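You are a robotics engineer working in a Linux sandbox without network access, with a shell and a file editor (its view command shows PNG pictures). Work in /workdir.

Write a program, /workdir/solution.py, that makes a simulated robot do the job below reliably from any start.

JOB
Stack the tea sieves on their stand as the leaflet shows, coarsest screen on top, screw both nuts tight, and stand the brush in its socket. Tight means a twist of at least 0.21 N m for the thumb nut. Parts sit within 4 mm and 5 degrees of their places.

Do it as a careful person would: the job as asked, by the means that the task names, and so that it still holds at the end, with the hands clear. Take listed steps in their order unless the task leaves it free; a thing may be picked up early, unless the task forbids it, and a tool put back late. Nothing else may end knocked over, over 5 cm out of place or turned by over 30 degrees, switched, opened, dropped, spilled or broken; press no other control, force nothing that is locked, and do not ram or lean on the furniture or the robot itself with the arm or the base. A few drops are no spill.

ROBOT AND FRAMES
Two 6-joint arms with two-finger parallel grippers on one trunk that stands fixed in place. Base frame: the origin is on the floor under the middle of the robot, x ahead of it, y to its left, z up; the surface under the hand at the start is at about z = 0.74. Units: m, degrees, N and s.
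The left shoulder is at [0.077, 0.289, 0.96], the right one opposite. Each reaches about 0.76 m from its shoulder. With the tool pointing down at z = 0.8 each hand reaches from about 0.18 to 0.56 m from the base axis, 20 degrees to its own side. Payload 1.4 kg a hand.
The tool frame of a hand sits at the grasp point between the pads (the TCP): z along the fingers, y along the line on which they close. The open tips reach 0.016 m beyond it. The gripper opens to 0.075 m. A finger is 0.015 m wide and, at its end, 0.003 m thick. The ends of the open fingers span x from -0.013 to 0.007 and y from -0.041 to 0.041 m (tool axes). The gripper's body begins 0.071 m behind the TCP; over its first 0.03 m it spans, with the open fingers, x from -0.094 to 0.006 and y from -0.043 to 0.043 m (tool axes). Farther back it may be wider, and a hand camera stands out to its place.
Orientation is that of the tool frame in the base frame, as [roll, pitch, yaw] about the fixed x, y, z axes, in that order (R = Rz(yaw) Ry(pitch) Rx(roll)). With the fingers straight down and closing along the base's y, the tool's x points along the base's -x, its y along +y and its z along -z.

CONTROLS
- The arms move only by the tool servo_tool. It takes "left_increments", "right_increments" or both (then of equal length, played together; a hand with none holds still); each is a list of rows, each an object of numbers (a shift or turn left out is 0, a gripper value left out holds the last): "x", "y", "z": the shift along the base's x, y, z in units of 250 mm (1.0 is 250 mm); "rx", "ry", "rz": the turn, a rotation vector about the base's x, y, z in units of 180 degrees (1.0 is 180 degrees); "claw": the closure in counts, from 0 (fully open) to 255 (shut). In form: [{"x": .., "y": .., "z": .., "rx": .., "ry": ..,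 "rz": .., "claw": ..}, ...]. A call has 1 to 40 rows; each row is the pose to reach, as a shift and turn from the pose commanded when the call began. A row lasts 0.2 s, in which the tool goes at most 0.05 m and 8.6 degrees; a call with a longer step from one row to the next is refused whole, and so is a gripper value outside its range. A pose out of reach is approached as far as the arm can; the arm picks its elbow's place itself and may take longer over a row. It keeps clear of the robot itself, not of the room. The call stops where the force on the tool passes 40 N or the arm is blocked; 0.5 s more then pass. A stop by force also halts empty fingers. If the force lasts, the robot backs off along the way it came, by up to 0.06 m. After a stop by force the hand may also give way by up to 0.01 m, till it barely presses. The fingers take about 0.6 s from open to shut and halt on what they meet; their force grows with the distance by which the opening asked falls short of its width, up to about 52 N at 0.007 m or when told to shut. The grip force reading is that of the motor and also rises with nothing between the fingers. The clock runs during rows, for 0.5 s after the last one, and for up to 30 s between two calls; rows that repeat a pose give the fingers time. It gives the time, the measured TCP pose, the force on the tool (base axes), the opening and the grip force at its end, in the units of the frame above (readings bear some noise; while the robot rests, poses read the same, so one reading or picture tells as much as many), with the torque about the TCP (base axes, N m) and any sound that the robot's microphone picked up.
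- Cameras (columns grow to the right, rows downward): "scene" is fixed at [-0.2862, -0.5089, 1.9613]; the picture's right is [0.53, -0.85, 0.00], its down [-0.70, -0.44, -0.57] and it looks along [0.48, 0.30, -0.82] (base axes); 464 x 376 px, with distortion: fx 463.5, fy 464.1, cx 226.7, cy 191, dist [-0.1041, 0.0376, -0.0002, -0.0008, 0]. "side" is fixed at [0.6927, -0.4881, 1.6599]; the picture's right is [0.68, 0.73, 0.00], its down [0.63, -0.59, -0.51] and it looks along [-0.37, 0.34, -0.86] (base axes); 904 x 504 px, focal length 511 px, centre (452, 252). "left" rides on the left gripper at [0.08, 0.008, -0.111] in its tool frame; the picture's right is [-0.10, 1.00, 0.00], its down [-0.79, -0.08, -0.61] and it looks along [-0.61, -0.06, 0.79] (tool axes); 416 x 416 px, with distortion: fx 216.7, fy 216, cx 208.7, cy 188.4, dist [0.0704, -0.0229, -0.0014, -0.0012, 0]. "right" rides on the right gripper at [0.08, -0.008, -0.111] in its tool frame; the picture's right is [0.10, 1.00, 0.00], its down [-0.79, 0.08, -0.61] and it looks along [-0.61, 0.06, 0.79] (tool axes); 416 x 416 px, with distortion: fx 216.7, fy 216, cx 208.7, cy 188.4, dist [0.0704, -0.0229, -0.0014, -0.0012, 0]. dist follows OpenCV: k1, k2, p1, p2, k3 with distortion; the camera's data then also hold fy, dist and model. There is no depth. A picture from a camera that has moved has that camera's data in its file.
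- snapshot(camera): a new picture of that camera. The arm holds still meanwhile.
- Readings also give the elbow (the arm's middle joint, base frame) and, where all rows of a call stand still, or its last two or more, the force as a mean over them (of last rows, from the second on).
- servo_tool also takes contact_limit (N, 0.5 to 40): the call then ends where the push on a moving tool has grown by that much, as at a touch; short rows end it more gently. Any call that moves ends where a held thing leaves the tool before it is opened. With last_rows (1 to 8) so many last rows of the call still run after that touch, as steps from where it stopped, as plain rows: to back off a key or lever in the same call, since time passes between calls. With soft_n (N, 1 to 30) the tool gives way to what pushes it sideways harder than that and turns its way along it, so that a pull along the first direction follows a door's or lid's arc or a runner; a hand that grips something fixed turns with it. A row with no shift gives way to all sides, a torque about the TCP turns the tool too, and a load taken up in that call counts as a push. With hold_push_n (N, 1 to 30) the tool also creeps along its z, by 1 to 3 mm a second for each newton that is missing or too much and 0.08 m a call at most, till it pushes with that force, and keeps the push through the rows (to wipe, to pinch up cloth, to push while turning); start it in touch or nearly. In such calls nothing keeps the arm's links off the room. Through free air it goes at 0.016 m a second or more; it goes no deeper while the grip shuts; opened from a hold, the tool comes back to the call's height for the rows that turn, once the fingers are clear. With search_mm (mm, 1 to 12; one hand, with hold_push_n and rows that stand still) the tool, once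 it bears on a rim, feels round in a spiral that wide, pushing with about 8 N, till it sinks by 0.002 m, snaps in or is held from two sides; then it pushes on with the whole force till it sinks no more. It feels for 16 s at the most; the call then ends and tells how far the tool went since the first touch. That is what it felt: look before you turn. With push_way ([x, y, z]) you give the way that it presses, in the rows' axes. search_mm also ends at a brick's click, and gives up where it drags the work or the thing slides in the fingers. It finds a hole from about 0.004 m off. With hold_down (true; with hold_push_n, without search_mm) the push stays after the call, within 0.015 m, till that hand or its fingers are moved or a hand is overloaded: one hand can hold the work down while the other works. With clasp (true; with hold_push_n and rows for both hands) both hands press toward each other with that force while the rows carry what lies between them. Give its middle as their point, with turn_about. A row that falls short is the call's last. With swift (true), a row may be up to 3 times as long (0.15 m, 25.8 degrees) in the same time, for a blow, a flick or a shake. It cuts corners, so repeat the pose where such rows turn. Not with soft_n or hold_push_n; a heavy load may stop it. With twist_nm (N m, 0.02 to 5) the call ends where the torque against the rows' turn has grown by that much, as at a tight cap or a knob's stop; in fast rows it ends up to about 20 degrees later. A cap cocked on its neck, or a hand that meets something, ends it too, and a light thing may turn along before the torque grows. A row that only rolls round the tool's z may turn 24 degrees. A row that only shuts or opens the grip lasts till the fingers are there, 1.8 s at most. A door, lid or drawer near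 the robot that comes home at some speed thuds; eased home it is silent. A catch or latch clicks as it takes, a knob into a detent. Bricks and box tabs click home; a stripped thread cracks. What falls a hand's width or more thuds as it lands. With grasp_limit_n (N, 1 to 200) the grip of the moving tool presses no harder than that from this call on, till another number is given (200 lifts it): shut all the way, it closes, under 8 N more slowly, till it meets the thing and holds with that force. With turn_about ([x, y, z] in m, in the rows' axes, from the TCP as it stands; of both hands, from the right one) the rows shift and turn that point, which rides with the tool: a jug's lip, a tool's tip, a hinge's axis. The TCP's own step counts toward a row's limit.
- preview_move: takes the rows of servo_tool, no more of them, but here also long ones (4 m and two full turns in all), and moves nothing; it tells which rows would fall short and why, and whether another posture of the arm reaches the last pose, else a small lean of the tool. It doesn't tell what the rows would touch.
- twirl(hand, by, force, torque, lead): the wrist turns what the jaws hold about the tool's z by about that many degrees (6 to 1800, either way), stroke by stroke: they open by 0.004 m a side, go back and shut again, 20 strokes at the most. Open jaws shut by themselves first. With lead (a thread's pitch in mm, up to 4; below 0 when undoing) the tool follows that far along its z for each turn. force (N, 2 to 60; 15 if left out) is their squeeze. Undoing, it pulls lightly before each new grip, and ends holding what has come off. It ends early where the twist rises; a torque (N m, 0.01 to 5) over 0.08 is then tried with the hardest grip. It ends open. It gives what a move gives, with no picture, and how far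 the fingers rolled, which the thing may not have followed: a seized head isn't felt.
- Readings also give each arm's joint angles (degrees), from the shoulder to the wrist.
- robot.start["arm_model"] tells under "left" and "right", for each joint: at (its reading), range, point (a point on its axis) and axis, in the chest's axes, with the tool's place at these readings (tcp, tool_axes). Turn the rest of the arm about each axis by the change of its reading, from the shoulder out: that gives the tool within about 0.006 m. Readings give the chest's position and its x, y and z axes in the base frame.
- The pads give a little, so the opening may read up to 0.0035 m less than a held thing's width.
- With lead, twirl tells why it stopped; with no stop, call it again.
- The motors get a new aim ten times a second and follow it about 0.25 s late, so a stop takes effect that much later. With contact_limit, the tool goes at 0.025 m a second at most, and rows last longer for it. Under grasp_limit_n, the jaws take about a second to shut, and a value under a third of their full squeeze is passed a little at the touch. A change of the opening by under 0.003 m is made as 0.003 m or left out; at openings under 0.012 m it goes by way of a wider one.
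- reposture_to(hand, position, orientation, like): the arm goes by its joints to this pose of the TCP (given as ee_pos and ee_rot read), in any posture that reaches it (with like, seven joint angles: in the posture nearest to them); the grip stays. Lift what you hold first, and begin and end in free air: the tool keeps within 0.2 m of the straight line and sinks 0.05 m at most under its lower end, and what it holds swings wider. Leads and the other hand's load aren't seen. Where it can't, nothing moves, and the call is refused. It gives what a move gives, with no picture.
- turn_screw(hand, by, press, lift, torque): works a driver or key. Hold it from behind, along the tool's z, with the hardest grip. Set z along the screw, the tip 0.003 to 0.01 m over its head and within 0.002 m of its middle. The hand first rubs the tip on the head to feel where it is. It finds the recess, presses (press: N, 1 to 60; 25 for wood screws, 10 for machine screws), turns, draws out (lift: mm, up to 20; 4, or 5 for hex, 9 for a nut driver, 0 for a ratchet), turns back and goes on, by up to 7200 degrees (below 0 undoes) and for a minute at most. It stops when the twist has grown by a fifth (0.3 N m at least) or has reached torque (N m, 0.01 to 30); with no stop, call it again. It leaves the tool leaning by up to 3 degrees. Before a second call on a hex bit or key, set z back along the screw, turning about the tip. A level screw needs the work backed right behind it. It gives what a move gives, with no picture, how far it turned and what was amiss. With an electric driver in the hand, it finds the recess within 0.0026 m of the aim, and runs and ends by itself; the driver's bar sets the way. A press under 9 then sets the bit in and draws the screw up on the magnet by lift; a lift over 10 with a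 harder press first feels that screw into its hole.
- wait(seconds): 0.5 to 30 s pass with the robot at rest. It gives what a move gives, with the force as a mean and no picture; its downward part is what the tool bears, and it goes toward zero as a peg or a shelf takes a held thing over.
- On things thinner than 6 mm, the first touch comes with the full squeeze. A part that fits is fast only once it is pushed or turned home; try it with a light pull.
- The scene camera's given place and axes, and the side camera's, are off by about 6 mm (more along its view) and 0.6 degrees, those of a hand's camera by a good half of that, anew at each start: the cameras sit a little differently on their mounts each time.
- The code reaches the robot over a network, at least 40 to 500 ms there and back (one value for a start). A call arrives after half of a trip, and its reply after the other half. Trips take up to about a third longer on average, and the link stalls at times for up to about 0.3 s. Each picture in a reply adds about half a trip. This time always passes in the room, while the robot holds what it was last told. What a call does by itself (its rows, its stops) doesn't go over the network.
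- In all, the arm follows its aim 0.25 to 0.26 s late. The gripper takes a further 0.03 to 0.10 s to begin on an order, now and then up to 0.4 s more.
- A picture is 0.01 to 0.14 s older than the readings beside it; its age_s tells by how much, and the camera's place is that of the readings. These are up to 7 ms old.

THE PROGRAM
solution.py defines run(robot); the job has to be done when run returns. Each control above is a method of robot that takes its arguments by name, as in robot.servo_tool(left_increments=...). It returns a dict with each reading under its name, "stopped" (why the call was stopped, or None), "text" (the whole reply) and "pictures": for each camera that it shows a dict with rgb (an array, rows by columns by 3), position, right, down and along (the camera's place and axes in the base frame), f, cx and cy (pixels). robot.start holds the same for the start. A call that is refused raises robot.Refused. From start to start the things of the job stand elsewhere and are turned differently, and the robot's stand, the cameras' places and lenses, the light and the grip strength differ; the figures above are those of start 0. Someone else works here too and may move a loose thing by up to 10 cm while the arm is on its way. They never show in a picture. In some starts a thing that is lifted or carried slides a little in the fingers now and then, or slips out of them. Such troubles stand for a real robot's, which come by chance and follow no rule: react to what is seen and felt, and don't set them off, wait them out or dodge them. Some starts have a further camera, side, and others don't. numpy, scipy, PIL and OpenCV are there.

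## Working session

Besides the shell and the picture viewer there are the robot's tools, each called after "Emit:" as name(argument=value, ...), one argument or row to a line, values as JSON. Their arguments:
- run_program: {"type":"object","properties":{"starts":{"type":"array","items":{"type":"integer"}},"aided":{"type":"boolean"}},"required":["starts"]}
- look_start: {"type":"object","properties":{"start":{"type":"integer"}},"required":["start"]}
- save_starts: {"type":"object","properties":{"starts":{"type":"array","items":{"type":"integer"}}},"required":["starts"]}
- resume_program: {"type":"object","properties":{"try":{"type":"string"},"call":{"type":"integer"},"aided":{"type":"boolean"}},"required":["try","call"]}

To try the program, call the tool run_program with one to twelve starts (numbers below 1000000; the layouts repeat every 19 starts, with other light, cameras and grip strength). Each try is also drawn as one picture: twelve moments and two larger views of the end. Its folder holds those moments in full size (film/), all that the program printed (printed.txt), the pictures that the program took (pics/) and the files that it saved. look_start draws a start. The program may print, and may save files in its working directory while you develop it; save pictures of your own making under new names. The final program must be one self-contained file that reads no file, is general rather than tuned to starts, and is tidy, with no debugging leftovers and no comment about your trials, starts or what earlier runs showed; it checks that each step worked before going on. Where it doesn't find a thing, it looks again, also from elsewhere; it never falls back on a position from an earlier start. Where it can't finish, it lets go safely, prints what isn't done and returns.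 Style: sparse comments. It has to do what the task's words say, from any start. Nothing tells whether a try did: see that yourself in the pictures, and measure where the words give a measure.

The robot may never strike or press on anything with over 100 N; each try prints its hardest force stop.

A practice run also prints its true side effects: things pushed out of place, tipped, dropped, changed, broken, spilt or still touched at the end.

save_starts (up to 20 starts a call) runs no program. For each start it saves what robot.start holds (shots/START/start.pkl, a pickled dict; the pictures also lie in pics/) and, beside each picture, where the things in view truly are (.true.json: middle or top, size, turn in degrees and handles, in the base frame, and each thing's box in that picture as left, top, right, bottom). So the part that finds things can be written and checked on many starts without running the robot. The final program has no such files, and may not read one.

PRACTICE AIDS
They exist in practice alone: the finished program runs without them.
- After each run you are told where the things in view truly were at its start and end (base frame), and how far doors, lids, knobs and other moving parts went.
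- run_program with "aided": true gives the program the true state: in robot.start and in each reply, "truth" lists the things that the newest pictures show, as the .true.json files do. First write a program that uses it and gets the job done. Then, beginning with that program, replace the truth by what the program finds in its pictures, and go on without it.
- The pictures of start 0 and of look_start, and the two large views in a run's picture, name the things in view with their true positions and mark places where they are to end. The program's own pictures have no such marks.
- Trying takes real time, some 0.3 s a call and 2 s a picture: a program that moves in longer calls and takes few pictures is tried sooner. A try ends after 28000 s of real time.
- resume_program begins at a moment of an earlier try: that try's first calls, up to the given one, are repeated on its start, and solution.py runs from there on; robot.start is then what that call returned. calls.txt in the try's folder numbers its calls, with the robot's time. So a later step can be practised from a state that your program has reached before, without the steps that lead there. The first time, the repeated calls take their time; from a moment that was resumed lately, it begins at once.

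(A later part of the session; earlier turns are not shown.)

Emit:
run_program(
  starts=[19,21,22,24,28,30,35,36],
  aided=true,
)

```text
start 19: the program ran to its end; ended at 903 s after 427 calls; force stops 0; side effects: none; picture: runs/018_start19/film.png
truly, at the start (base frame, m): sieve stand middle [0.464, 0.011, 0.825], turned -92.0 degrees; catch pan middle [0.451, 0.341, 0.759], turned 90.0 degrees; sieve ring middle [0.319, 0.341, 0.765], turned 90.0 degrees; fine screen middle [0.33, -0.378, 0.756], turned 89.0 degrees; sieve ring middle [0.319, 0.209, 0.765], turned 90.0 degrees; medium screen middle [0.458, -0.255, 0.756], turned 109.0 degrees; sieve ring middle [0.451, 0.209, 0.765], turned 90.0 degrees; coarse screen middle [0.333, -0.252, 0.756], turned 129.0 degrees; sieve lid middle [0.454, -0.38, 0.761], turned 89.0 degrees; clamp bar middle [0.304, -0.043, 0.761], turned -92.0 degrees; screen brush middle [0.245, -0.126, 0.794], turned 88.0 degrees; thumb nut middle [0.252, 0.034, 0.752], turned 88.0 degrees; thumb nut middle [0.25, -0.036, 0.752], turned 88.0 degrees; clamp tray middle [0.279, -0.042, 0.752], turned -92.0 degrees; screen tray middle [0.394, -0.317, 0.746], turned -91.0 degrees; ring tray middle [0.385, 0.275, 0.746], turned -90.0 degrees
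truly, at the end (base frame, m): sieve stand middle [0.464, 0.011, 0.825], turned -92.0 degrees; catch pan middle [0.464, 0.012, 0.765], turned 8.0 degrees; sieve ring middle [0.465, 0.011, 0.793], turned -13.0 degrees; fine screen middle [0.464, 0.011, 0.795], turned 110.0 degrees; sieve ring middle [0.464, 0.011, 0.827], turned 89.0 degrees; medium screen middle [0.465, 0.012, 0.829], turned 110.0 degrees; sieve ring middle [0.464, 0.012, 0.861], turned 56.0 degrees; sieve lid middle [0.463, 0.012, 0.891], turned 142.0 degrees; clamp bar middle [0.463, 0.012, 0.891], turned -92.0 degrees; screen brush middle [0.414, -0.065, 0.801], turned 176.0 degrees; thumb nut middle [0.467, 0.091, 0.904], turned 111.0 degrees; thumb nut middle [0.461, -0.069, 0.904], turned 108.0 degrees; screen tray middle [0.394, -0.317, 0.746], turned -91.0 degrees; ring tray middle [0.385, 0.275, 0.746], turned -90.0 degrees; green t-shirt middle [0.567, 0.552, 0.777], its own corners (two of the hem, then the upper outer ends) [[0.557, 0.469, 0.742], [0.539, 0.559, 0.742], [0.668, 0.569, 0.741], [0.492, 0.495, 0.741]], the middle of its top edge [0.636, 0.64, 0.747], 17% lying open; sieve leaflet middle [0.671, -0.302, 0.873], turned -96.0 degrees
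91, 906, -3.0, 0) 
      @360 stroke 1556 M 0.07 b 10 [-0.1 -1.2  2.5] 0.0285 0.81 ('T', 467, 91, 906, -124.0, 0) 
      @362 stroke 1675 M 0.08 b 11 [-0.1 -1.1  3.1] 0.0285 0.81 ('T', 467, 91, 905, 115.0, 0) 
      @364 stroke 1795 M 0.12 b 10 [ 0.2 -0.8  3.3] 0.0285 0.81 ('T', 467, 91, 905, -6.0, 0) 
      @367 stroke 1914 M 0.08 b 11 [-0.1 -1.   3.3] 0.0285 0.69 ('T', 467, 91, 904, -126.0, 0) 
      @369 stroke 2034 M -0.13 b 16 [ 0.1 -1.6  3.8] 0.0285 0.69 ('T', 467, 91, 904, 119.0, 0)  the torque grew by the amount
      @374 wring 2153 M 0.27 b 87 [ 0.9  1.  -0.8] 0.0288 0.68 ('T', 467, 91, 904, 119.0, 0) 
      @375 wring 2156 M 0.22 b 83 [ 1.6  0.8 -1. ] 0.0286 0.68 ('T', 467, 91, 904, 118.0, 0) 
      @376 wring 2159 M 0.13 b 80 [ 1.9  0.5 -0.9] 0.0285 0.68 ('T', 467, 91, 904, 118.0, 0) 
      @377 wring 2165 M 0.35 b 75 [ 2.5  0.5 -1.1] 0.0282 0.68 ('T', 467, 91, 904, 117.0, 0) 
      @380 stroke 2165 M 0.00 b 131 [0.7 1.9 0.3] 0.0286 0.68 ('T', 467, 91, 904, 117.0, 0) the torque grew by the amount 
      @385 wring 2171 M 0.30 b 86 [ 0.4 -0.  -3.4] 0.029 0.64 ('T', 467, 91, 904, 117.0, 0) 
      @386 wring 2174 M 0.23 b 83 [ 0.8 -0.  -3.4] 0.0286 0.64 ('T', 467, 91, 904, 117.0, 0) 
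      @387 wring 2177 M 0.22 b 79 [ 1.4 -0.1 -3.1] 0.0285 0.64 ('T', 467, 91, 904, 117.0, 0) 
      @388 wring 2180 M 0.23 b 76 [ 1.9 -0.2 -3. ] 0.0283 0.64 ('T', 467, 91, 904, 117.0, 0) 
      @389 wring 2183 M 0.41 b 74 [ 1.9 -0.7 -3.3] 0.0282 0.64 ('T', 467, 91, 904, 116.0, 0) 
      @390 wring 2186 M 0.46 b 72 [ 2.1 -0.7 -3.2] 0.0282 0.64 ('T', 467, 91, 904, 115.0, 0) 
      @391 wring 2189 M 0.54 b 69 [ 2.3 -0.1 -2.9] 0.0282 0.64 ('T', 467, 91, 904, 113.0, 0) 
      @392 wring 2192 M 0.54 b 66 [ 2.1 -0.8 -3.2] 0.0282 0.64 ('T', 467, 91, 904, 111.0, 0) 
mark 395
@395 brush left [ 255. -129.  744.] tilt 60 az -82
   @404 held 0.0139 1.00 tilt 1.1 ('T', 250, -126, 827, 86.0, 1)
   @405 over [ 0.1 -1.1 46.5] tilt 0.2 az 7 roll 0
      @417 touch [ 0.5  1.7 21.2] tilt 0.4 1.00 0.83 ('T', 416, -66, 822, 175.0, 3) 2.1
      @418 drag [-0.1 -0.3 16.6] tilt 1.5 1.00 0.83 ('T', 416, -63, 817, 176.0, 3) -0.9
      @419 back [-0.8  0.7 15.5] tilt 1.1 1.00 0.83 ('T', 416, -64, 816, 176.0, 3) -0.5
      @420 down [-0.6  0.1  1.5] tilt 0.7 1.00 0.83 ('T', 416, -64, 802, 176.0, 3) 0.6
      @421 down [-1.   0.4  0.1] tilt 0.7 1.00 0.83 ('T', 416, -64, 801, 176.0, 3) 0.8
   @424 left True [-0.2  0.4 -0. ] tilt 0.1 0.84 0.82 ('T', 414, -65, 801, 176.0, 0)
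DONE
calls 427 real 2401

start 21: the program ran to its end; ended at 912 s after 464 calls; force stops 0; side effects: none; picture: runs/018_start21/film.png
truly, at the start (base frame, m): sieve stand middle [0.556, 0.157, 0.825], turned -83.0 degrees; catch pan middle [0.55, 0.484, 0.759], turned 90.0 degrees; sieve ring middle [0.418, 0.485, 0.765], turned 90.0 degrees; fine screen middle [0.418, -0.195, 0.756], turned 87.0 degrees; sieve ring middle [0.418, 0.353, 0.765], turned 90.0 degrees; medium screen middle [0.55, -0.077, 0.756], turned 107.0 degrees; sieve ring middle [0.55, 0.352, 0.765], turned 90.0 degrees; coarse screen middle [0.425, -0.07, 0.756], turned 127.0 degrees; sieve lid middle [0.542, -0.202, 0.761], turned 87.0 degrees; clamp bar middle [0.41, 0.14, 0.761], turned -90.0 degrees; screen brush middle [0.354, 0.055, 0.794], turned 90.0 degrees; thumb nut middle [0.355, 0.215, 0.752], turned 90.0 degrees; thumb nut middle [0.355, 0.145, 0.752], turned 90.0 degrees; clamp tray middle [0.385, 0.14, 0.752], turned -90.0 degrees; screen tray middle [0.484, -0.136, 0.746], turned -93.0 degrees; ring tray middle [0.484, 0.418, 0.746], turned -90.0 degrees
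truly, at the end (base frame, m): sieve stand middle [0.556, 0.157, 0.825], turned -83.0 degrees; catch pan middle [0.555, 0.156, 0.765], turned -18.0 degrees; sieve ring middle [0.556, 0.156, 0.827], turned 11.0 degrees; fine screen middle [0.555, 0.156, 0.795], turned 133.0 degrees; sieve ring middle [0.556, 0.156, 0.793], turned 11.0 degrees; medium screen middle [0.556, 0.157, 0.829], turned 143.0 degrees; sieve ring middle [0.555, 0.157, 0.861], turned 48.0 degrees; coarse screen middle [0.555, 0.157, 0.863], turned 146.0 degrees; sieve lid middle [0.555, 0.157, 0.891], turned 124.0 degrees; clamp bar middle [0.556, 0.156, 0.891], turned -82.0 degrees; screen brush middle [0.519, 0.073, 0.801], turned 71.0 degrees; thumb nut middle [0.546, 0.236, 0.904], turned 93.0 degrees; thumb nut middle [0.566, 0.077, 0.904], turned 87.0 degrees; ring tray middle [0.484, 0.418, 0.746], turned -90.0 degrees; clamp tray middle [0.384, 0.139, 0.752], turned -90.0 degrees; screen tray middle [0.484, -0.136, 0.746], turned -93.0 degrees
0, -17.0, 0) 
      @387 stroke 475 M 0.15 b 15 [ 1.1 -0.8  0.9] 0.0284 0.53! ('T', 546, 236, 909, -140.0, 0) 
      @389 stroke 594 M 0.11 b 15 [ 0.8 -0.4  0.7] 0.0284 0.53! ('T', 546, 236, 909, 99.0, 0) 
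      @391 stroke 713 M 0.13 b 15 [ 1.  -1.4  1.2] 0.0284 0.53! ('T', 546, 236, 909, -21.0, 0) 
      @393 stroke 832 M 0.19 b 15 [ 0.7 -0.6  1.6] 0.0284 0.53! ('T', 546, 236, 908, -142.0, 0) 
      @396 stroke 950 M 0.17 b 15 [ 1.  -0.6  1.2] 0.0284 0.56! ('T', 546, 236, 908, 98.0, 0) 
      @398 stroke 1069 M 0.05 b 15 [ 0.9 -0.1  1.9] 0.0284 0.56! ('T', 546, 236, 907, -22.0, 0) 
      @400 stroke 1188 M 0.18 b 15 [ 1.1 -0.7  1. ] 0.0284 0.56! ('T', 546, 236, 907, -142.0, 0) 
      @402 stroke 1307 M 0.10 b 15 [ 1.  -0.6  2.1] 0.0284 0.56! ('T', 546, 236, 906, 97.0, 0) 
      @405 stroke 1426 M 0.14 b 15 [ 1.1 -0.9  1.7] 0.0284 0.71 ('T', 546, 236, 906, -23.0, 0) 
      @407 stroke 1545 M 0.14 b 15 [ 1.1 -0.3  1.9] 0.0284 0.71 ('T', 546, 236, 906, -143.0, 0) 
      @409 stroke 1664 M 0.12 b 15 [ 1.  -0.4  1.2] 0.0284 0.71 ('T', 546, 236, 905, 97.0, 0) 
      @411 stroke 1783 M 0.18 b 15 [ 1.  -0.4  1.9] 0.0284 0.71 ('T', 546, 236, 905, -23.0, 0) 
      @414 stroke 1902 M 0.11 b 15 [ 1.  -1.   2.2] 0.0284 0.61 ('T', 546, 236, 904, -142.0, 0) 
      @416 stroke 2020 M -0.10 b 17 [ 0.9 -1.   2.1] 0.0284 0.61 ('T', 546, 236, 904, 99.0, 0)  the torque grew by the amount
      @421 wring 2143 M 0.45 b 91 [ 0.3  1.1 -1.4] 0.0288 0.70 ('T', 546, 236, 904, 97.0, 0) 
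      @422 wring 2146 M 0.36 b 88 [ 0.8  0.7 -1.4] 0.0288 0.70 ('T', 546, 236, 904, 96.0, 0) 
      @423 wring 2149 M 0.36 b 85 [ 1.8  1.1 -1. ] 0.0288 0.70 ('T', 546, 236, 904, 96.0, 0) 
      @424 wring 2152 M 0.29 b 82 [ 2.4  0.7 -1.4] 0.0288 0.70 ('T', 546, 236, 904, 96.0, 0) 
      @430 wring 2155 M 0.28 b 94 [ 0.4 -0.3 -1.7] 0.0288 0.55! ('T', 546, 236, 904, 96.0, 0) 
      @431 wring 2158 M 0.52 b 92 [ 0.5  1.  -1.5] 0.0288 0.55! ('T', 546, 236, 904, 94.0, 0) 
      @432 wring 2161 M 0.51 b 89 [ 0.9  1.1 -1.5] 0.0288 0.55! ('T', 546, 236, 904, 93.0, 0) 
mark 435
@435 brush right [360.  54. 744.] tilt 60 az 46
   @445 held 0.014 1.00 tilt 0.5 ('T', 352, 54, 827, 89.0, 1)
   @446 over [-2.5 -2.9 47.9] tilt 0.1 az 26 roll 0
      @457 touch [-0.3  0.9 16.2] tilt 0.5 1.00 0.85 ('T', 521, 74, 817, 70.0, 3) 0.1
      @458 down [0.2 0.6 1. ] tilt 0.6 1.00 0.85 ('T', 521, 74, 802, 70.0, 3) 0.7
   @461 left True [-0.3  0.5 -0. ] tilt 0.2 0.87 0.86 ('T', 519, 73, 801, 71.0, 0)
DONE
calls 464 real 2428

start 22: the program ran to its end; ended at 1037 s after 527 calls; force stops 0; side effects: none; picture: runs/018_start22/film.png
truly, at the start (base frame, m): sieve stand middle [0.512, 0.105, 0.825], turned 91.0 degrees; catch pan middle [0.502, 0.432, 0.759], turned 86.0 degrees; sieve ring middle [0.37, 0.441, 0.765], turned 86.0 degrees; fine screen middle [0.367, -0.278, 0.756], turned 88.0 degrees; sieve ring middle [0.362, 0.309, 0.765], turned 86.0 degrees; medium screen middle [0.496, -0.156, 0.756], turned 108.0 degrees; sieve ring middle [0.494, 0.301, 0.765], turned 86.0 degrees; coarse screen middle [0.371, -0.153, 0.756], turned 128.0 degrees; sieve lid middle [0.492, -0.281, 0.761], turned 88.0 degrees; clamp bar middle [0.354, 0.077, 0.761],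 turned -91.0 degrees; screen brush middle [0.296, -0.007, 0.794], turned 89.0 degrees; thumb nut middle [0.3, 0.153, 0.752], turned 89.0 degrees; thumb nut middle [0.299, 0.083, 0.752], turned 89.0 degrees; screen tray middle [0.432, -0.217, 0.746], turned -92.0 degrees; clamp tray middle [0.329, 0.078, 0.752], turned -91.0 degrees; ring tray middle [0.432, 0.371, 0.746], turned -94.0 degrees
truly, at the end (base frame, m): sieve stand middle [0.512, 0.105, 0.825], turned 91.0 degrees; catch pan middle [0.513, 0.104, 0.765], turned 10.0 degrees; sieve ring middle [0.514, 0.105, 0.861], turned 36.0 degrees; fine screen middle [0.515, 0.106, 0.795], turned 54.0 degrees; sieve ring middle [0.514, 0.105, 0.793], turned 5.0 degrees; medium screen middle [0.514, 0.106, 0.829], turned 147.0 degrees; sieve ring middle [0.514, 0.105, 0.827], turned 71.0 degrees; coarse screen middle [0.513, 0.106, 0.863], turned 153.0 degrees; sieve lid middle [0.513, 0.106, 0.891], turned 122.0 degrees; clamp bar middle [0.512, 0.106, 0.891], turned -89.0 degrees; screen brush middle [0.305, -0.01, 0.795], turned 84.0 degrees; thumb nut middle [0.513, 0.025, 0.904], turned 55.0 degrees; thumb nut middle [0.511, 0.185, 0.904], turned 127.0 degrees; ring tray middle [0.432, 0.371, 0.746], turned -94.0 degrees; screen tray middle [0.432, -0.217, 0.746], turned -92.0 degrees; clamp tray middle [0.336, 0.075, 0.752], turned -92.0 degrees
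'T', 513, 25, 908, 108.0, 0) 
      @452 stroke 1043 M 0.19 b 248 [ 1.5 -2.  -2.2] 0.0285 0.58! ('T', 513, 25, 907, -7.0, 0) 
      @454 stroke 1159 M 0.13 b 248 [ 2.8 -2.4 -1.1] 0.0283 0.58! ('T', 513, 25, 907, -124.0, 0) 
      @456 stroke 1275 M -0.13 b 248 [ 1.2 -2.  -0.4] 0.0286 0.58! ('T', 513, 25, 907, 117.0, 0) 
      @459 stroke 1391 M 0.19 b 248 [ 1.4 -1.9  0. ] 0.0286 0.58! ('T', 513, 25, 906, -1.0, 0) 
      @461 stroke 1507 M 0.13 b 248 [ 2.3 -3.4 -0.8] 0.0286 0.58! ('T', 513, 25, 906, -118.0, 0) 
      @463 stroke 1623 M 0.14 b 248 [ 1.1 -2.   0.9] 0.0288 0.58! ('T', 513, 25, 905, 125.0, 0) 
      @465 stroke 1739 M 0.16 b 248 [ 0.7 -1.6 -2.5] 0.029 0.58! ('T', 513, 25, 905, 9.0, 0) 
      @468 stroke 1855 M 0.12 b 248 [ 1.  -1.8 -0.8] 0.0288 0.56! ('T', 513, 25, 905, -105.0, 0) 
      @470 stroke 1971 M 0.16 b 248 [ 1.6 -2.1 -3.2] 0.0285 0.56! ('T', 513, 25, 904, 141.0, 0) 
      @472 stroke 2087 M -0.13 b 288 [ 3.2 -0.3  1.9] 0.0282 0.56! ('T', 513, 25, 904, 64.0, 0) : the torque grew by the amoun
      @478 wring 2169 M 0.13 b 322 [ 0.4  1.6 -1.8] 0.0283 0.37! ('T', 513, 25, 904, 64.0, 0) 
      @479 wring 2175 M 0.36 b 317 [ 0.7  1.6 -1.2] 0.0283 0.37! ('T', 513, 25, 904, 62.0, 0) 
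      @480 wring 2178 M 0.39 b 314 [ 0.8  1.4 -1.5] 0.0283 0.37! ('T', 513, 25, 904, 61.0, 0) 
      @481 wring 2181 M 0.42 b 312 [ 0.7  1.2 -1.8] 0.0283 0.37! ('T', 513, 25, 904, 59.0, 0) 
      @482 wring 2184 M 0.80 b 309 [ 0.8  1.3 -1.5] 0.0283 0.37! ('T', 513, 25, 904, 57.0, 0) 
      @483 wring 2187 M 0.57 b 306 [ 1.1  1.2 -1.7] 0.0283 0.37! ('T', 513, 25, 904, 55.0, 0) 
mark 486
@486 brush left [290.  -7. 744.] tilt 36 az 29
Trying again, as the brush is not where it was
@491 find brush
@493 brush left [292.  -7. 743.] tilt 36 az 39
Trying again, as the brush is not where it was
@496 find brush
@498 brush left [292.  -7. 743.] tilt 36 az 39
Trying again, as the brush is not where it was
@501 find brush
@503 brush left [292.  -7. 742.] tilt 36 az 39
Trying again, as the brush is not where it was
@506 find brush
@508 brush left [292.  -6. 742.] tilt 36 az 39
Trying again, as the brush is not where it was
@511 find brush
@513 brush left [292.  -6. 741.] tilt 36 az 39
Trying again, as the brush is not where it was
@516 find brush
@518 brush left [293.  -6. 740.] tilt 36 az 39
Trying again, as the brush is not where it was
@521 find brush
@523 brush left [293.  -6. 740.] tilt 36 az 39
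STOPPED, as the brush is not where it was. Not done: 1
calls 527 real 3112

start 24: the program ran to its end; ended at 976 s after 528 calls; force stops 0; side effects: none; picture: runs/018_start24/film.png
truly, at the start (base frame, m): sieve stand middle [0.593, 0.024, 0.825], turned -82.0 degrees; catch pan middle [0.601, 0.391, 0.759], turned 90.0 degrees; sieve ring middle [0.469, 0.391, 0.765], turned 90.0 degrees; fine screen middle [0.467, -0.319, 0.756], turned -91.0 degrees; sieve ring middle [0.469, 0.259, 0.765], turned 90.0 degrees; medium screen middle [0.598, -0.178, 0.756], turned 108.0 degrees; sieve ring middle [0.601, 0.259, 0.765], turned 90.0 degrees; coarse screen middle [0.472, -0.174, 0.756], turned 128.0 degrees; sieve lid middle [0.593, -0.302, 0.761], turned 88.0 degrees; clamp bar middle [0.46, 0.054, 0.761], turned -89.0 degrees; screen brush middle [0.405, -0.032, 0.794], turned 91.0 degrees; thumb nut middle [0.404, 0.128, 0.752], turned 91.0 degrees; thumb nut middle [0.405, 0.058, 0.752], turned 91.0 degrees; clamp tray middle [0.435, 0.054, 0.752], turned -89.0 degrees; ring tray middle [0.535, 0.325, 0.746], turned -90.0 degrees; screen tray middle [0.533, -0.239, 0.746], turned -92.0 degrees
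truly, at the end (base frame, m): sieve stand middle [0.593, 0.024, 0.825], turned -82.0 degrees; catch pan middle [0.593, 0.024, 0.765], turned 7.0 degrees; sieve ring middle [0.593, 0.025, 0.827], turned 32.0 degrees; fine screen middle [0.594, 0.026, 0.795], turned -47.0 degrees; sieve ring middle [0.593, 0.024, 0.861], turned 69.0 degrees; medium screen middle [0.594, 0.026, 0.829], turned 122.0 degrees; sieve ring middle [0.593, 0.025, 0.793], turned 25.0 degrees; coarse screen middle [0.595, 0.024, 0.863], turned 142.0 degrees; sieve lid middle [0.593, 0.024, 0.891], turned 115.0 degrees; clamp bar middle [0.592, 0.023, 0.891], turned -82.0 degrees; screen brush middle [0.558, -0.061, 0.801], turned 89.0 degrees; thumb nut middle [0.604, -0.056, 0.904], turned 56.0 degrees; thumb nut middle [0.581, 0.103, 0.904], turned 71.0 degrees; ring tray middle [0.535, 0.325, 0.746], turned -90.0 degrees; screen tray middle [0.533, -0.239, 0.746], turned -92.0 degrees
 0.0283 0.44! ('T', 581, 103, 907, -60.0, 0) 
      @451 stroke 1227 M 0.19 b 4 [ 0.9 -0.7  1.4] 0.029 0.44! ('T', 581, 103, 907, -172.0, 0) 
      @454 stroke 1339 M 0.15 b 4 [ 0.6 -1.   1.5] 0.029 0.41! ('T', 581, 103, 906, 78.0, 0) 
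      @456 stroke 1451 M -0.00 b 4 [ 0.3 -0.8  2.2] 0.0283 0.41! ('T', 581, 103, 906, -33.0, 0) 
      @458 stroke 1562 M -0.05 b 5 [0.9 0.  2.3] 0.0288 0.41! ('T', 581, 103, 906, -145.0, 0) 
      @460 stroke 1674 M 0.14 b 4 [-0.  -1.   1.7] 0.029 0.41! ('T', 581, 103, 905, 104.0, 0) 
      @463 stroke 1785 M 0.09 b 5 [ 0.7 -0.9  1.1] 0.0283 0.45! ('T', 581, 103, 905, -5.0, 0) 
      @465 stroke 1897 M 0.23 b 4 [ 0.4 -0.8  1.3] 0.0285 0.45! ('T', 581, 103, 904, -118.0, 0) 
      @467 stroke 2008 M 0.23 b 4 [ 0.8 -0.2  0.7] 0.029 0.45! ('T', 581, 103, 904, 130.0, 0) 
      @469 stroke 2120 M -0.18 b 60 [ 2.5 -0.7  2.2] 0.0283 0.45! ('T', 581, 103, 904, 83.0, 0) the torque grew by the amount 
      @474 wring 2182 M 0.31 b 77 [ 0.1  1.6 -1.4] 0.029 0.52! ('T', 581, 103, 904, 79.0, 0) 
      @475 wring 2185 M 0.28 b 74 [ 0.3  1.5 -1.7] 0.029 0.52! ('T', 581, 103, 904, 77.0, 0) 
      @476 wring 2188 M 0.48 b 72 [ 0.8  1.5 -1.3] 0.029 0.52! ('T', 581, 103, 904, 75.0, 0) 
      @477 wring 2191 M 0.45 b 68 [ 1.3  1.2 -1.4] 0.029 0.52! ('T', 581, 103, 904, 75.0, 0) 
      @478 wring 2194 M 0.47 b 65 [ 2.   1.3 -1.9] 0.029 0.52! ('T', 581, 103, 904, 75.0, 0) 
      @479 wring 2197 M 0.28 b 62 [ 2.7  0.5 -1.4] 0.029 0.52! ('T', 581, 103, 904, 74.0, 0) 
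      @485 wring 2200 M 0.30 b 80 [ 0.2  1.7 -0.5] 0.0283 0.49! ('T', 581, 103, 904, 74.0, 0) 
      @486 wring 2203 M 0.54 b 78 [ 0.1  2.  -0.4] 0.0283 0.49! ('T', 581, 103, 904, 72.0, 0) 
      @487 wring 2206 M 0.60 b 75 [ 0.4  2.  -0.1] 0.0283 0.49! ('T', 581, 103, 904, 71.0, 0) 
mark 490
@490 brush right [403. -32. 744.] tilt 60 az 38
   @503 held 0.0154 0.97 tilt 1.0 ('T', 407, -33, 839, 98.0, 0)
   @504 over [ 0.2  2.9 53.7] tilt 1.0 az 28 roll 0
      @518 touch [-1.9  3.1 21.1] tilt 0.7 1.00 0.75 ('T', 561, -59, 821, 89.0, 3) 4.4
      @519 drag [ 1.6 -0.3 19.4] tilt 1.7 1.00 0.75 ('T', 558, -60, 819, 89.0, 1) -1.3
      @520 back [ 1.2 -0.3 17.3] tilt 1.2 1.00 0.75 ('T', 558, -60, 817, 89.0, 1) 0.3
      @521 down [ 1.5 -0.6  1.5] tilt 0.9 1.00 0.75 ('T', 558, -60, 802, 89.0, 1) 1.5
      @522 down [ 1.8 -0.   0.1] tilt 1.0 1.00 0.75 ('T', 559, -60, 801, 89.0, 1) 1.7
   @525 left True [ 0.2 -0.3  0. ] tilt 0.1 0.92 0.80 ('T', 558, -61, 801, 89.0, 0)
DONE
calls 528 real 3079

start 28: the program ran to its end; ended at 967 s after 525 calls; force stops 0; side effects: none; picture: runs/018_start28/film.png
truly, at the start (base frame, m): sieve stand middle [0.527, -0.062, 0.825], turned -91.0 degrees; catch pan middle [0.551, 0.291, 0.759], turned 90.0 degrees; sieve ring middle [0.419, 0.291, 0.765], turned 90.0 degrees; fine screen middle [0.421, -0.398, 0.756], turned 90.0 degrees; sieve ring middle [0.419, 0.159, 0.765], turned 90.0 degrees; medium screen middle [0.546, -0.271, 0.756], turned 110.0 degrees; sieve ring middle [0.551, 0.159, 0.765], turned 90.0 degrees; coarse screen middle [0.42, -0.272, 0.756], turned 130.0 degrees; sieve lid middle [0.546, -0.396, 0.761], turned 90.0 degrees; clamp bar middle [0.403, -0.063, 0.761], turned -85.0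 degrees; screen brush middle [0.354, -0.152, 0.794], turned 95.0 degrees; thumb nut middle [0.342, 0.008, 0.752], turned 95.0 degrees; thumb nut middle [0.348, -0.062, 0.752], turned 95.0 degrees; clamp tray middle [0.378, -0.065, 0.752], turned -85.0 degrees; screen tray middle [0.483, -0.335, 0.746], turned -90.0 degrees; ring tray middle [0.485, 0.225, 0.746], turned -90.0 degrees
truly, at the end (base frame, m): sieve stand middle [0.526, -0.062, 0.825], turned -91.0 degrees; catch pan middle [0.527, -0.063, 0.765], turned 16.0 degrees; sieve ring middle [0.528, -0.064, 0.861], turned 31.0 degrees; fine screen middle [0.528, -0.062, 0.795], turned 111.0 degrees; sieve ring middle [0.527, -0.063, 0.827], turned 56.0 degrees; medium screen middle [0.529, -0.062, 0.829], turned 115.0 degrees; sieve ring middle [0.527, -0.063, 0.793], turned 28.0 degrees; coarse screen middle [0.529, -0.063, 0.863], turned 151.0 degrees; sieve lid middle [0.528, -0.063, 0.891], turned 127.0 degrees; clamp bar middle [0.527, -0.062, 0.891], turned -91.0 degrees; screen brush middle [0.477, -0.139, 0.801], turned 133.0 degrees; thumb nut middle [0.525, -0.142, 0.904], turned 53.0 degrees; thumb nut middle [0.528, 0.018, 0.904], turned 27.0 degrees; screen tray middle [0.483, -0.334, 0.746], turned -90.0 degrees; ring tray middle [0.485, 0.225, 0.746], turned -90.0 degrees; clamp tray middle [0.382, -0.067, 0.752], turned -86.0 degrees
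.3  1.1 -2.9] 0.0286 0.41! ('T', 529, 18, 904, 81.0, 0) 
      @464 wring 2221 M 0.22 b 70 [ 1.7  1.3 -3.3] 0.0283 0.41! ('T', 529, 18, 904, 81.0, 0) 
      @465 wring 2224 M 0.28 b 67 [ 1.3  0.6 -2.8] 0.0283 0.41! ('T', 529, 18, 904, 78.0, 0) 
      @466 wring 2227 M 0.21 b 64 [ 1.3  1.  -3. ] 0.0283 0.41! ('T', 529, 18, 904, 75.0, 0) 
      @467 wring 2230 M 0.31 b 61 [ 1.3  0.9 -2.9] 0.0283 0.41! ('T', 529, 18, 904, 72.0, 0) 
      @468 wring 2233 M 0.30 b 58 [ 1.1  1.1 -3. ] 0.0283 0.41! ('T', 529, 18, 904, 69.0, 0) 
      @469 wring 2236 M 0.35 b 55 [ 1.1  1.4 -2.6] 0.0283 0.41! ('T', 529, 18, 904, 67.0, 0) 
      @470 wring 2239 M 0.30 b 52 [ 1.1  1.  -3.3] 0.0283 0.41! ('T', 529, 18, 904, 64.0, 0) 
      @471 wring 2242 M 0.25 b 49 [ 1.1  0.9 -3.2] 0.0283 0.41! ('T', 529, 18, 904, 61.0, 0) 
      @472 wring 2245 M 0.36 b 46 [ 0.9  0.9 -3.1] 0.0283 0.41! ('T', 529, 18, 904, 58.0, 0) 
      @473 wring 2248 M 0.30 b 43 [ 0.5  1.  -3. ] 0.0283 0.41! ('T', 528, 18, 904, 56.0, 0) 
      @474 wring 2251 M 0.29 b 40 [ 0.2  0.7 -3. ] 0.0283 0.41! ('T', 528, 18, 904, 53.0, 0) 
      @475 wring 2254 M 0.31 b 37 [ 0.2  0.8 -3.2] 0.0283 0.41! ('T', 528, 18, 904, 50.0, 0) 
      @476 wring 2257 M 0.35 b 34 [ 0.1  0.6 -3.2] 0.0283 0.41! ('T', 528, 18, 904, 47.0, 0) 
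      @477 wring 2260 M 0.32 b 31 [ 0.1  0.8 -3.2] 0.0283 0.41! ('T', 528, 18, 904, 44.0, 0) 
      @478 wring 2263 M 0.43 b 28 [ 0.1  0.9 -3.4] 0.0283 0.41! ('T', 528, 18, 904, 41.0, 0) 
      @479 wring 2266 M 0.37 b 25 [-0.   0.7 -3.2] 0.0283 0.41! ('T', 528, 18, 904, 38.0, 0) 
      @480 wring 2269 M 0.34 b 22 [-0.1  0.6 -3.2] 0.0283 0.41! ('T', 528, 18, 904, 35.0, 0) 
      @481 wring 2272 M 0.40 b 19 [-0.   0.6 -3.5] 0.0283 0.41! ('T', 528, 18, 904, 32.0, 0) 
      @482 wring 2275 M 0.64 b 16 [-0.   0.6 -3.8] 0.0283 0.41! ('T', 528, 18, 904, 29.0, 0) 
      @483 wring 2278 M 0.56 b 13 [-0.1  0.5 -3.7] 0.0283 0.41! ('T', 528, 18, 904, 27.0, 0) 
mark 486
@486 brush right [ 355. -148.  745.] tilt 54 az 70
Trying again, as the grip on the brush missed
@498 brush right [ 356. -148.  745.] tilt 60 az -21
   @506 held 0.0139 1.00 tilt 1.9 ('T', 359, -151, 830, 94.0, 1)
   @507 over [ 3.5  0.6 47.8] tilt 0.9 az 20 roll 0
      @518 touch [-1.5  2.7 18.6] tilt 0.6 1.00 0.75 ('T', 480, -137, 821, 134.0, 5) 2.2
      @519 down [-1.6  3.3  0.2] tilt 0.7 1.00 0.75 ('T', 480, -137, 803, 134.0, 4) 1.5
   @522 left True [-1.   1.4  0. ] tilt 0.1 0.86 0.75 ('T', 477, -139, 801, 133.0, 0)
DONE
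calls 525 real 3113

start 30: the program ran to its end; ended at 734 s after 379 calls; force stops 0; side effects: none; picture: runs/018_start30/film.png
truly, at the start (base frame, m): sieve stand middle [0.547, 0.115, 0.825], turned -92.0 degrees; catch pan middle [0.551, 0.441, 0.759], turned 90.0 degrees; sieve ring middle [0.419, 0.441, 0.765], turned 90.0 degrees; fine screen middle [0.42, -0.254, 0.756], turned 92.0 degrees; sieve ring middle [0.419, 0.309, 0.765], turned 90.0 degrees; medium screen middle [0.541, -0.124, 0.756], turned 112.0 degrees; sieve ring middle [0.551, 0.309, 0.765], turned 90.0 degrees; coarse screen middle [0.415, -0.129, 0.756], turned 132.0 degrees; sieve lid middle [0.544, -0.249, 0.761], turned 92.0 degrees; clamp bar middle [0.41, 0.09, 0.761], turned -90.0 degrees; screen brush middle [0.354, 0.005, 0.794], turned 90.0 degrees; thumb nut middle [0.355, 0.165, 0.752], turned 90.0 degrees; thumb nut middle [0.355, 0.095, 0.752], turned 90.0 degrees; clamp tray middle [0.385, 0.09, 0.752], turned -90.0 degrees; ring tray middle [0.485, 0.375, 0.746], turned -90.0 degrees; screen tray middle [0.48, -0.189, 0.746], turned -88.0 degrees
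truly, at the end (base frame, m): sieve stand middle [0.546, 0.115, 0.825], turned -92.0 degrees; catch pan middle [0.546, 0.115, 0.765], turned 13.0 degrees; sieve ring middle [0.547, 0.116, 0.827], turned 8.0 degrees; fine screen middle [0.548, 0.115, 0.795], turned 107.0 degrees; sieve ring middle [0.546, 0.115, 0.793], turned 9.0 degrees; medium screen middle [0.548, 0.114, 0.829], turned 116.0 degrees; sieve ring middle [0.546, 0.116, 0.861], turned 115.0 degrees; coarse screen middle [0.546, 0.116, 0.863], turned 144.0 degrees; sieve lid middle [0.546, 0.117, 0.891], turned 122.0 degrees; clamp bar middle [0.546, 0.116, 0.891], turned -93.0 degrees; screen brush middle [0.33, 0.009, 0.794], turned 83.0 degrees; thumb nut middle [0.424, 0.177, 0.752], turned 159.0 degrees; thumb nut middle [0.543, 0.035, 0.904], turned 69.0 degrees; ring tray middle [0.485, 0.375, 0.746], turned -90.0 degrees; screen tray middle [0.48, -0.189, 0.746], turned -88.0 degrees; clamp tray middle [0.372, 0.088, 0.752], turned -98.0 degrees
      @285 stroke 1033 M -0.10 b 12 [-1.4 -1.7 -1.9] 0.0288 0.49! ('T', 544, 35, 908, 43.0, 0) 
      @287 stroke 1137 M 0.24 b 13 [-0.3 -0.1 -2.9] 0.0283 0.49! ('T', 544, 35, 907, -61.0, 0) 
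      @290 stroke 1240 M 0.11 b 13 [-2.7  0.3 -3.2] 0.0287 0.40! ('T', 543, 35, 907, -164.0, 0) 
      @292 stroke 1343 M 0.10 b 13 [-3.9  2.7 -6.9] 0.0285 0.40! ('T', 543, 35, 906, 91.0, 0) 
      @294 stroke 1446 M 0.22 b 13 [-0.6 -1.4 -1.5] 0.0285 0.40! ('T', 543, 35, 906, -11.0, 0) 
      @296 stroke 1550 M 0.12 b 13 [-3.7  1.3 -6.3] 0.0288 0.40! ('T', 543, 35, 906, -115.0, 0) 
      @299 stroke 1653 M 0.17 b 13 [-3.1  1.6 -4.6] 0.0282 0.45! ('T', 543, 35, 905, 143.0, 0) 
      @301 stroke 1756 M 0.19 b 12 [-2.4 -1.1 -4.7] 0.0289 0.45! ('T', 543, 35, 905, 40.0, 0) 
      @303 stroke 1860 M 0.08 b 13 [-2.7  0.3 -5.1] 0.0282 0.45! ('T', 543, 35, 905, -64.0, 0) 
      @305 stroke 1963 M -0.06 b 13 [-1.9  0.4 -2.7] 0.0288 0.45! ('T', 543, 35, 904, -166.0, 0) 
      @308 stroke 2066 M -0.15 b 16 [-0.1 -2.8  2.3] 0.0282 0.44! ('T', 543, 35, 904, 90.0, 0)  the torque grew by the amount
      @314 wring 2173 M 0.21 b 80 [ 0.6  1.3 -3.1] 0.0284 0.42! ('T', 543, 35, 904, 90.0, 0) 
      @315 wring 2179 M 0.17 b 73 [ 0.4  1.3 -2.8] 0.0284 0.42! ('T', 543, 35, 904, 84.0, 0) 
      @316 wring 2185 M 0.19 b 67 [ 0.5  1.2 -3. ] 0.0284 0.42! ('T', 543, 35, 904, 78.0, 0) 
      @317 wring 2191 M 0.16 b 61 [ 0.4  1.3 -3.1] 0.0284 0.42! ('T', 543, 35, 904, 72.0, 0) 
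      @320 stroke 2191 M -0.10 b 115 [ 1.7  1.7 -2.4] 0.0285 0.42! ('T', 543, 35, 904, 70.0, 0) the torque grew by the amount 
      @326 wring 2197 M 0.63 b 82 [ 0.5 -0.2 -2.6] 0.0286 0.40! ('T', 543, 35, 904, 70.0, 0) 
      @327 wring 2200 M 0.55 b 79 [ 1.2  0.1 -2.7] 0.0288 0.40! ('T', 543, 35, 904, 69.0, 0) 
mark 330
@330 nut left [371. 100. 744.] tilt 22 az -17
Trying again, as the nut is not where it was
@332 nut left [372. 170. 743.] tilt 22 az -26
   @341 held 0.0289 0.72 tilt 1.4 ('T', 352, 165, 788, 91.0, 1)
Trying again, as the nut slipped out of the fingers
@342 find nut
@348 nut left [440. 187. 740.] tilt 22 az -20
Trying again, as the nut is not where it was
@353 find nut
@357 nut left [440. 187. 739.] tilt 14 az -20
Trying again, as the grip on the nut missed
@366 nut left [440. 187. 739.] tilt 15 az 40
Trying again, as the fingers didn't get round the nut
Trying again, as the nut is out of reach
Trying again, as the nut is out of reach
STOPPED, as the nut is out of reach. Not done: 3
calls 379 real 1845

start 35: the program ran to its end; ended at 855 s after 458 calls; force stops 0; side effects: none; picture: runs/018_start35/film.png
truly, at the start (base frame, m): sieve stand middle [0.453, 0.101, 0.825], turned 3.0 degrees; catch pan middle [0.407, 0.395, 0.759], turned 88.0 degrees; sieve ring middle [0.275, 0.4, 0.765], turned 88.0 degrees; fine screen middle [0.282, -0.304, 0.756], turned 92.0 degrees; sieve ring middle [0.27, 0.269, 0.765], turned 88.0 degrees; medium screen middle [0.403, -0.174, 0.756], turned 112.0 degrees; sieve ring middle [0.402, 0.263, 0.765], turned 88.0 degrees; coarse screen middle [0.277, -0.179, 0.756], turned 132.0 degrees; sieve lid middle [0.407, -0.298, 0.761], turned 92.0 degrees; clamp bar middle [0.252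, 0.033, 0.761], turned -88.0 degrees; screen brush middle [0.198, -0.053, 0.794], turned 92.0 degrees; thumb nut middle [0.195, 0.107, 0.752], turned 92.0 degrees; thumb nut middle [0.197, 0.037, 0.752], turned 92.0 degrees; clamp tray middle [0.227, 0.033, 0.752], turned -88.0 degrees; ring tray middle [0.339, 0.332, 0.746], turned -92.0 degrees; screen tray middle [0.342, -0.239, 0.746], turned -88.0 degrees
truly, at the end (base frame, m): sieve stand middle [0.453, 0.101, 0.825], turned 3.0 degrees; catch pan middle [0.453, 0.102, 0.765], turned 93.0 degrees; sieve ring middle [0.453, 0.101, 0.861], turned 8.0 degrees; fine screen middle [0.452, 0.101, 0.795], turned 106.0 degrees; sieve ring middle [0.453, 0.101, 0.827], turned 139.0 degrees; sieve ring middle [0.453, 0.101, 0.793], turned 82.0 degrees; coarse screen middle [0.454, 0.102, 0.863], turned 167.0 degrees; sieve lid middle [0.453, 0.101, 0.891], turned 139.0 degrees; clamp bar middle [0.452, 0.1, 0.891], turned 3.0 degrees; screen brush middle [0.198, -0.053, 0.794], turned 92.0 degrees; thumb nut middle [0.373, 0.097, 0.904], turned -21.0 degrees; thumb nut middle [0.533, 0.106, 0.904], turned -37.0 degrees; ring tray middle [0.339, 0.332, 0.746], turned -92.0 degrees; screen tray middle [0.342, -0.239, 0.746], turned -88.0 degrees; green t-shirt middle [0.517, 0.603, 0.777], its own corners (two of the hem, then the upper outer ends) [[0.507, 0.519, 0.742], [0.489, 0.61, 0.742], [0.618, 0.619, 0.741], [0.442, 0.545, 0.741]], the middle of its top edge [0.586, 0.691, 0.747], 17% lying open; sieve leaflet middle [0.638, -0.211, 0.873], turned -95.0 degrees
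troke 119 M 0.11 b 263 [-1.3 -1.9  0.1] 0.0288 0.80 ('T', 373, 97, 911, 109.0, 0) 
      @351 stroke 238 M 0.12 b 263 [-0.6 -1.   0.1] 0.0288 0.80 ('T', 373, 97, 910, -11.0, 0) 
      @353 stroke 358 M 0.15 b 263 [-1.1 -1.8 -0.2] 0.0288 0.80 ('T', 373, 97, 910, -132.0, 0) 
      @356 stroke 477 M 0.05 b 263 [-1.2 -1.6  0.1] 0.0288 0.81 ('T', 373, 97, 909, 107.0, 0) 
      @358 stroke 596 M 0.11 b 262 [-1.2 -2.1 -0.3] 0.0285 0.81 ('T', 373, 97, 909, -15.0, 0) 
      @360 stroke 716 M 0.12 b 263 [-0.6 -0.5  0.4] 0.0285 0.81 ('T', 373, 97, 909, -135.0, 0) 
      @362 stroke 835 M 0.12 b 263 [-0.4 -0.8  0. ] 0.0285 0.81 ('T', 373, 97, 908, 104.0, 0) 
      @365 stroke 954 M 0.13 b 263 [-0.6 -0.7  1.1] 0.0285 0.79 ('T', 373, 97, 908, -16.0, 0) 
      @367 stroke 1073 M 0.14 b 263 [-0.5 -1.3  0.5] 0.0285 0.79 ('T', 373, 97, 907, -137.0, 0) 
      @369 stroke 1192 M 0.10 b 263 [-0.8 -0.8  0.2] 0.0285 0.79 ('T', 373, 97, 907, 103.0, 0) 
      @371 stroke 1311 M 0.11 b 263 [-0.7 -0.6  0. ] 0.0285 0.79 ('T', 373, 97, 906, -17.0, 0) 
      @374 stroke 1430 M 0.13 b 263 [-0.8 -1.2  0.7] 0.0285 0.82 ('T', 373, 97, 906, -138.0, 0) 
      @376 stroke 1550 M 0.11 b 263 [-0.6 -0.9  0.5] 0.0285 0.82 ('T', 373, 97, 906, 102.0, 0) 
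      @378 stroke 1669 M 0.08 b 263 [-0.5 -1.3  0.4] 0.0285 0.82 ('T', 373, 97, 905, -18.0, 0) 
      @380 stroke 1788 M 0.15 b 263 [-0.7 -0.5  0.8] 0.0285 0.82 ('T', 373, 97, 905, -138.0, 0) 
      @383 stroke 1907 M 0.09 b 263 [-1.  -2.   0.5] 0.0285 0.80 ('T', 373, 97, 904, 101.0, 0) 
      @385 stroke 2027 M -0.13 b 268 [-0.9 -0.7  0.4] 0.0285 0.80 ('T', 373, 97, 904, -14.0, 0)  the torque grew by the amount
      @390 wring 2147 M 0.32 b 339 [ 1.   0.6 -0.5] 0.029 0.74 ('T', 373, 97, 904, -16.0, 0) 
      @391 wring 2150 M 0.33 b 336 [ 1.3  0.3 -0.5] 0.0288 0.74 ('T', 373, 97, 904, -16.0, 0) 
      @392 wring 2153 M 0.19 b 332 [ 1.7 -0.2 -0.6] 0.0285 0.74 ('T', 373, 97, 904, -16.0, 0) 
      @393 wring 2156 M 0.18 b 329 [ 2.6 -0.9 -0.7] 0.0283 0.74 ('T', 373, 97, 904, -16.0, 0) 
      @394 wring 2159 M 0.38 b 327 [ 2.7 -1.2 -0.7] 0.0283 0.74 ('T', 373, 97, 904, -16.0, 0) 
      @395 wring 2162 M 0.43 b 325 [ 2.5 -1.9 -0.7] 0.028 0.74 ('T', 373, 97, 904, -17.0, 0) 
      @396 wring 2165 M 0.53 b 322 [ 2.8 -1.4 -0.6] 0.028 0.74 ('T', 373, 97, 904, -19.0, 0) 
      @397 wring 2168 M 0.55 b 319 [ 2.6 -1.7 -0.6] 0.0283 0.74 ('T', 373, 97, 904, -21.0, 0) 
mark 400
@400 find brush
STOPPED, as the brush can't be found. Not done: 1
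calls 458 real 2127

start 36: the program ran to its end; ended at 344 s after 188 calls; force stops 0; side effects: none; picture: runs/018_start36/film.png
truly, at the start (base frame, m): sieve stand middle [0.503, -0.043, 0.825], turned -89.0 degrees; catch pan middle [0.516, 0.292, 0.759], turned 86.0 degrees; sieve ring middle [0.384, 0.3, 0.765], turned 86.0 degrees; fine screen middle [0.376, -0.415, 0.756], turned 87.0 degrees; sieve ring middle [0.376, 0.168, 0.765], turned 86.0 degrees; medium screen middle [0.507, -0.296, 0.756], turned 107.0 degrees; sieve ring middle [0.508, 0.16, 0.765], turned 86.0 degrees; coarse screen middle [0.382, -0.29, 0.756], turned 127.0 degrees; sieve lid middle [0.501, -0.42, 0.761], turned 87.0 degrees; clamp bar middle [0.36, -0.06, 0.761], turned -90.0 degrees; screen brush middle [0.304, -0.145, 0.794], turned 90.0 degrees; thumb nut middle [0.305, 0.015, 0.752], turned 90.0 degrees; thumb nut middle [0.305, -0.055, 0.752], turned 90.0 degrees; screen tray middle [0.441, -0.356, 0.746], turned -93.0 degrees; clamp tray middle [0.335, -0.06, 0.752], turned -90.0 degrees; ring tray middle [0.446, 0.23, 0.746], turned -94.0 degrees
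truly, at the end (base frame, m): sieve stand middle [0.503, -0.043, 0.825], turned -89.0 degrees; catch pan middle [0.516, 0.293, 0.759], turned 98.0 degrees; sieve ring middle [0.384, 0.3, 0.765], turned 86.0 degrees; fine screen middle [0.376, -0.415, 0.756], turned 87.0 degrees; sieve ring middle [0.376, 0.168, 0.765], turned 86.0 degrees; medium screen middle [0.507, -0.296, 0.756], turned 107.0 degrees; sieve ring middle [0.508, 0.16, 0.765], turned 86.0 degrees; coarse screen middle [0.382, -0.29, 0.756], turned 127.0 degrees; sieve lid middle [0.501, -0.42, 0.761], turned 87.0 degrees; clamp bar middle [0.36, -0.06, 0.761], turned -90.0 degrees; screen brush middle [0.304, -0.145, 0.794], turned 90.0 degrees; thumb nut middle [0.305, 0.015, 0.752], turned 90.0 degrees; thumb nut middle [0.305, -0.055, 0.752], turned 90.0 degrees; screen tray middle [0.441, -0.356, 0.746], turned -93.0 degrees; ring tray middle [0.446, 0.23, 0.746], turned -94.0 degrees; green t-shirt middle [0.617, 0.502, 0.777], its own corners (two of the hem, then the upper outer ends) [[0.607, 0.419, 0.742], [0.589, 0.509, 0.742], [0.718, 0.519, 0.741], [0.542, 0.445, 0.741]], the middle of its top edge [0.686, 0.59, 0.747], 17% lying open
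@12 survey, unknown: []
mark 12
@12 pan left [522. 288. 744.] tilt 30 az -5
   @22 held 0.0045 0.82 tilt 0.6 ('T', 512, 290, 790, 89.0, 0)
   @23 over [ 0.  -0.6 27.2] tilt 0.4 az -80 roll 0
Trying again, as the stand is not where it was
   @26 over [-0.1 -1.1 22.7] tilt 0.3 az -6 roll 0
@33 find stand
@35 pan left [523. 287. 744.] tilt 30 az -5
   @44 held 0.0042 0.83 tilt 0.9 ('T', 514, 291, 791, 90.0, 1)
   @45 over [ 1.3 -0.  27.6] tilt 0.2 az -80 roll 0
Trying again, as the stand is not where it was
   @48 over [-0.8 -1.4 22.7] tilt 0.0 az -6 roll 0
@55 find stand
@57 pan left [523. 287. 744.] tilt 30 az -5
   @66 held 0.0038 0.78 tilt 1.2 ('T', 513, 293, 791, 92.0, 1)
   @67 over [ 0.1 -0.6 27.4] tilt 0.2 az -81 roll 0
Trying again, as the stand is not where it was
   @70 over [-4.   0.5 20.6] tilt 0.4 az -7 roll 0
@77 find stand
@79 pan left [524. 286. 745.] tilt 30 az -6
   @88 held 0.0038 0.79 tilt 0.9 ('T', 515, 291, 790, 92.0, 1)
   @89 over [ 0.3 -1.5 28.2] tilt 0.3 az -80 roll 0
Trying again, as the stand is not where it was
   @92 over [-3.5  0.9 21.1] tilt 0.4 az -6 roll 0
@99 find stand
@101 pan left [523. 287. 745.] tilt 30 az -6
   @110 held 0.0035 0.80 tilt 0.9 ('T', 514, 293, 791, 94.0, 0)
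   @111 over [ 0.9 -1.5 28.2] tilt 0.2 az -80 roll 0
Trying again, as the stand is not where it was
   @114 over [ 0.2  1.3 24.1] tilt 0.2 az -6 roll 0
@121 find stand
@123 pan left [522. 287. 745.] tilt 30 az -5
   @132 held 0.0032 0.81 tilt 1.1 ('T', 512, 293, 791, 96.0, 1)
   @133 over [-0.5 -0.2 27.4] tilt 0.2 az -81 roll 0
Trying again, as the stand is not where it was
   @136 over [ 0.2 -1.1 23.5] tilt 0.1 az -7 roll 0
@143 find stand
@145 pan left [523. 287. 744.] tilt 30 az -5
   @154 held 0.0032 0.80 tilt 1.8 ('T', 512, 292, 792, 97.0, 1)
   @155 over [-0.2 -1.3 26.9] tilt 0.6 az -80 roll 0
Trying again, as the stand is not where it was
   @158 over [-3.7 -0.  21.3] tilt 0.7 az -6 roll 0
@165 find stand
@167 pan left [523. 288. 744.] tilt 30 az -5
   @176 held 0.0035 0.78 tilt 1.1 ('T', 515, 294, 791, 98.0, 1)
   @177 over [-0.  -0.5 26.9] tilt 0.4 az -80 roll 0
STOPPED, as the stand is not where it was. Not done: 14
   @180 over [ 1.  -1.1 23.4] tilt 0.3 az -5 roll 0
calls 188 real 533
```

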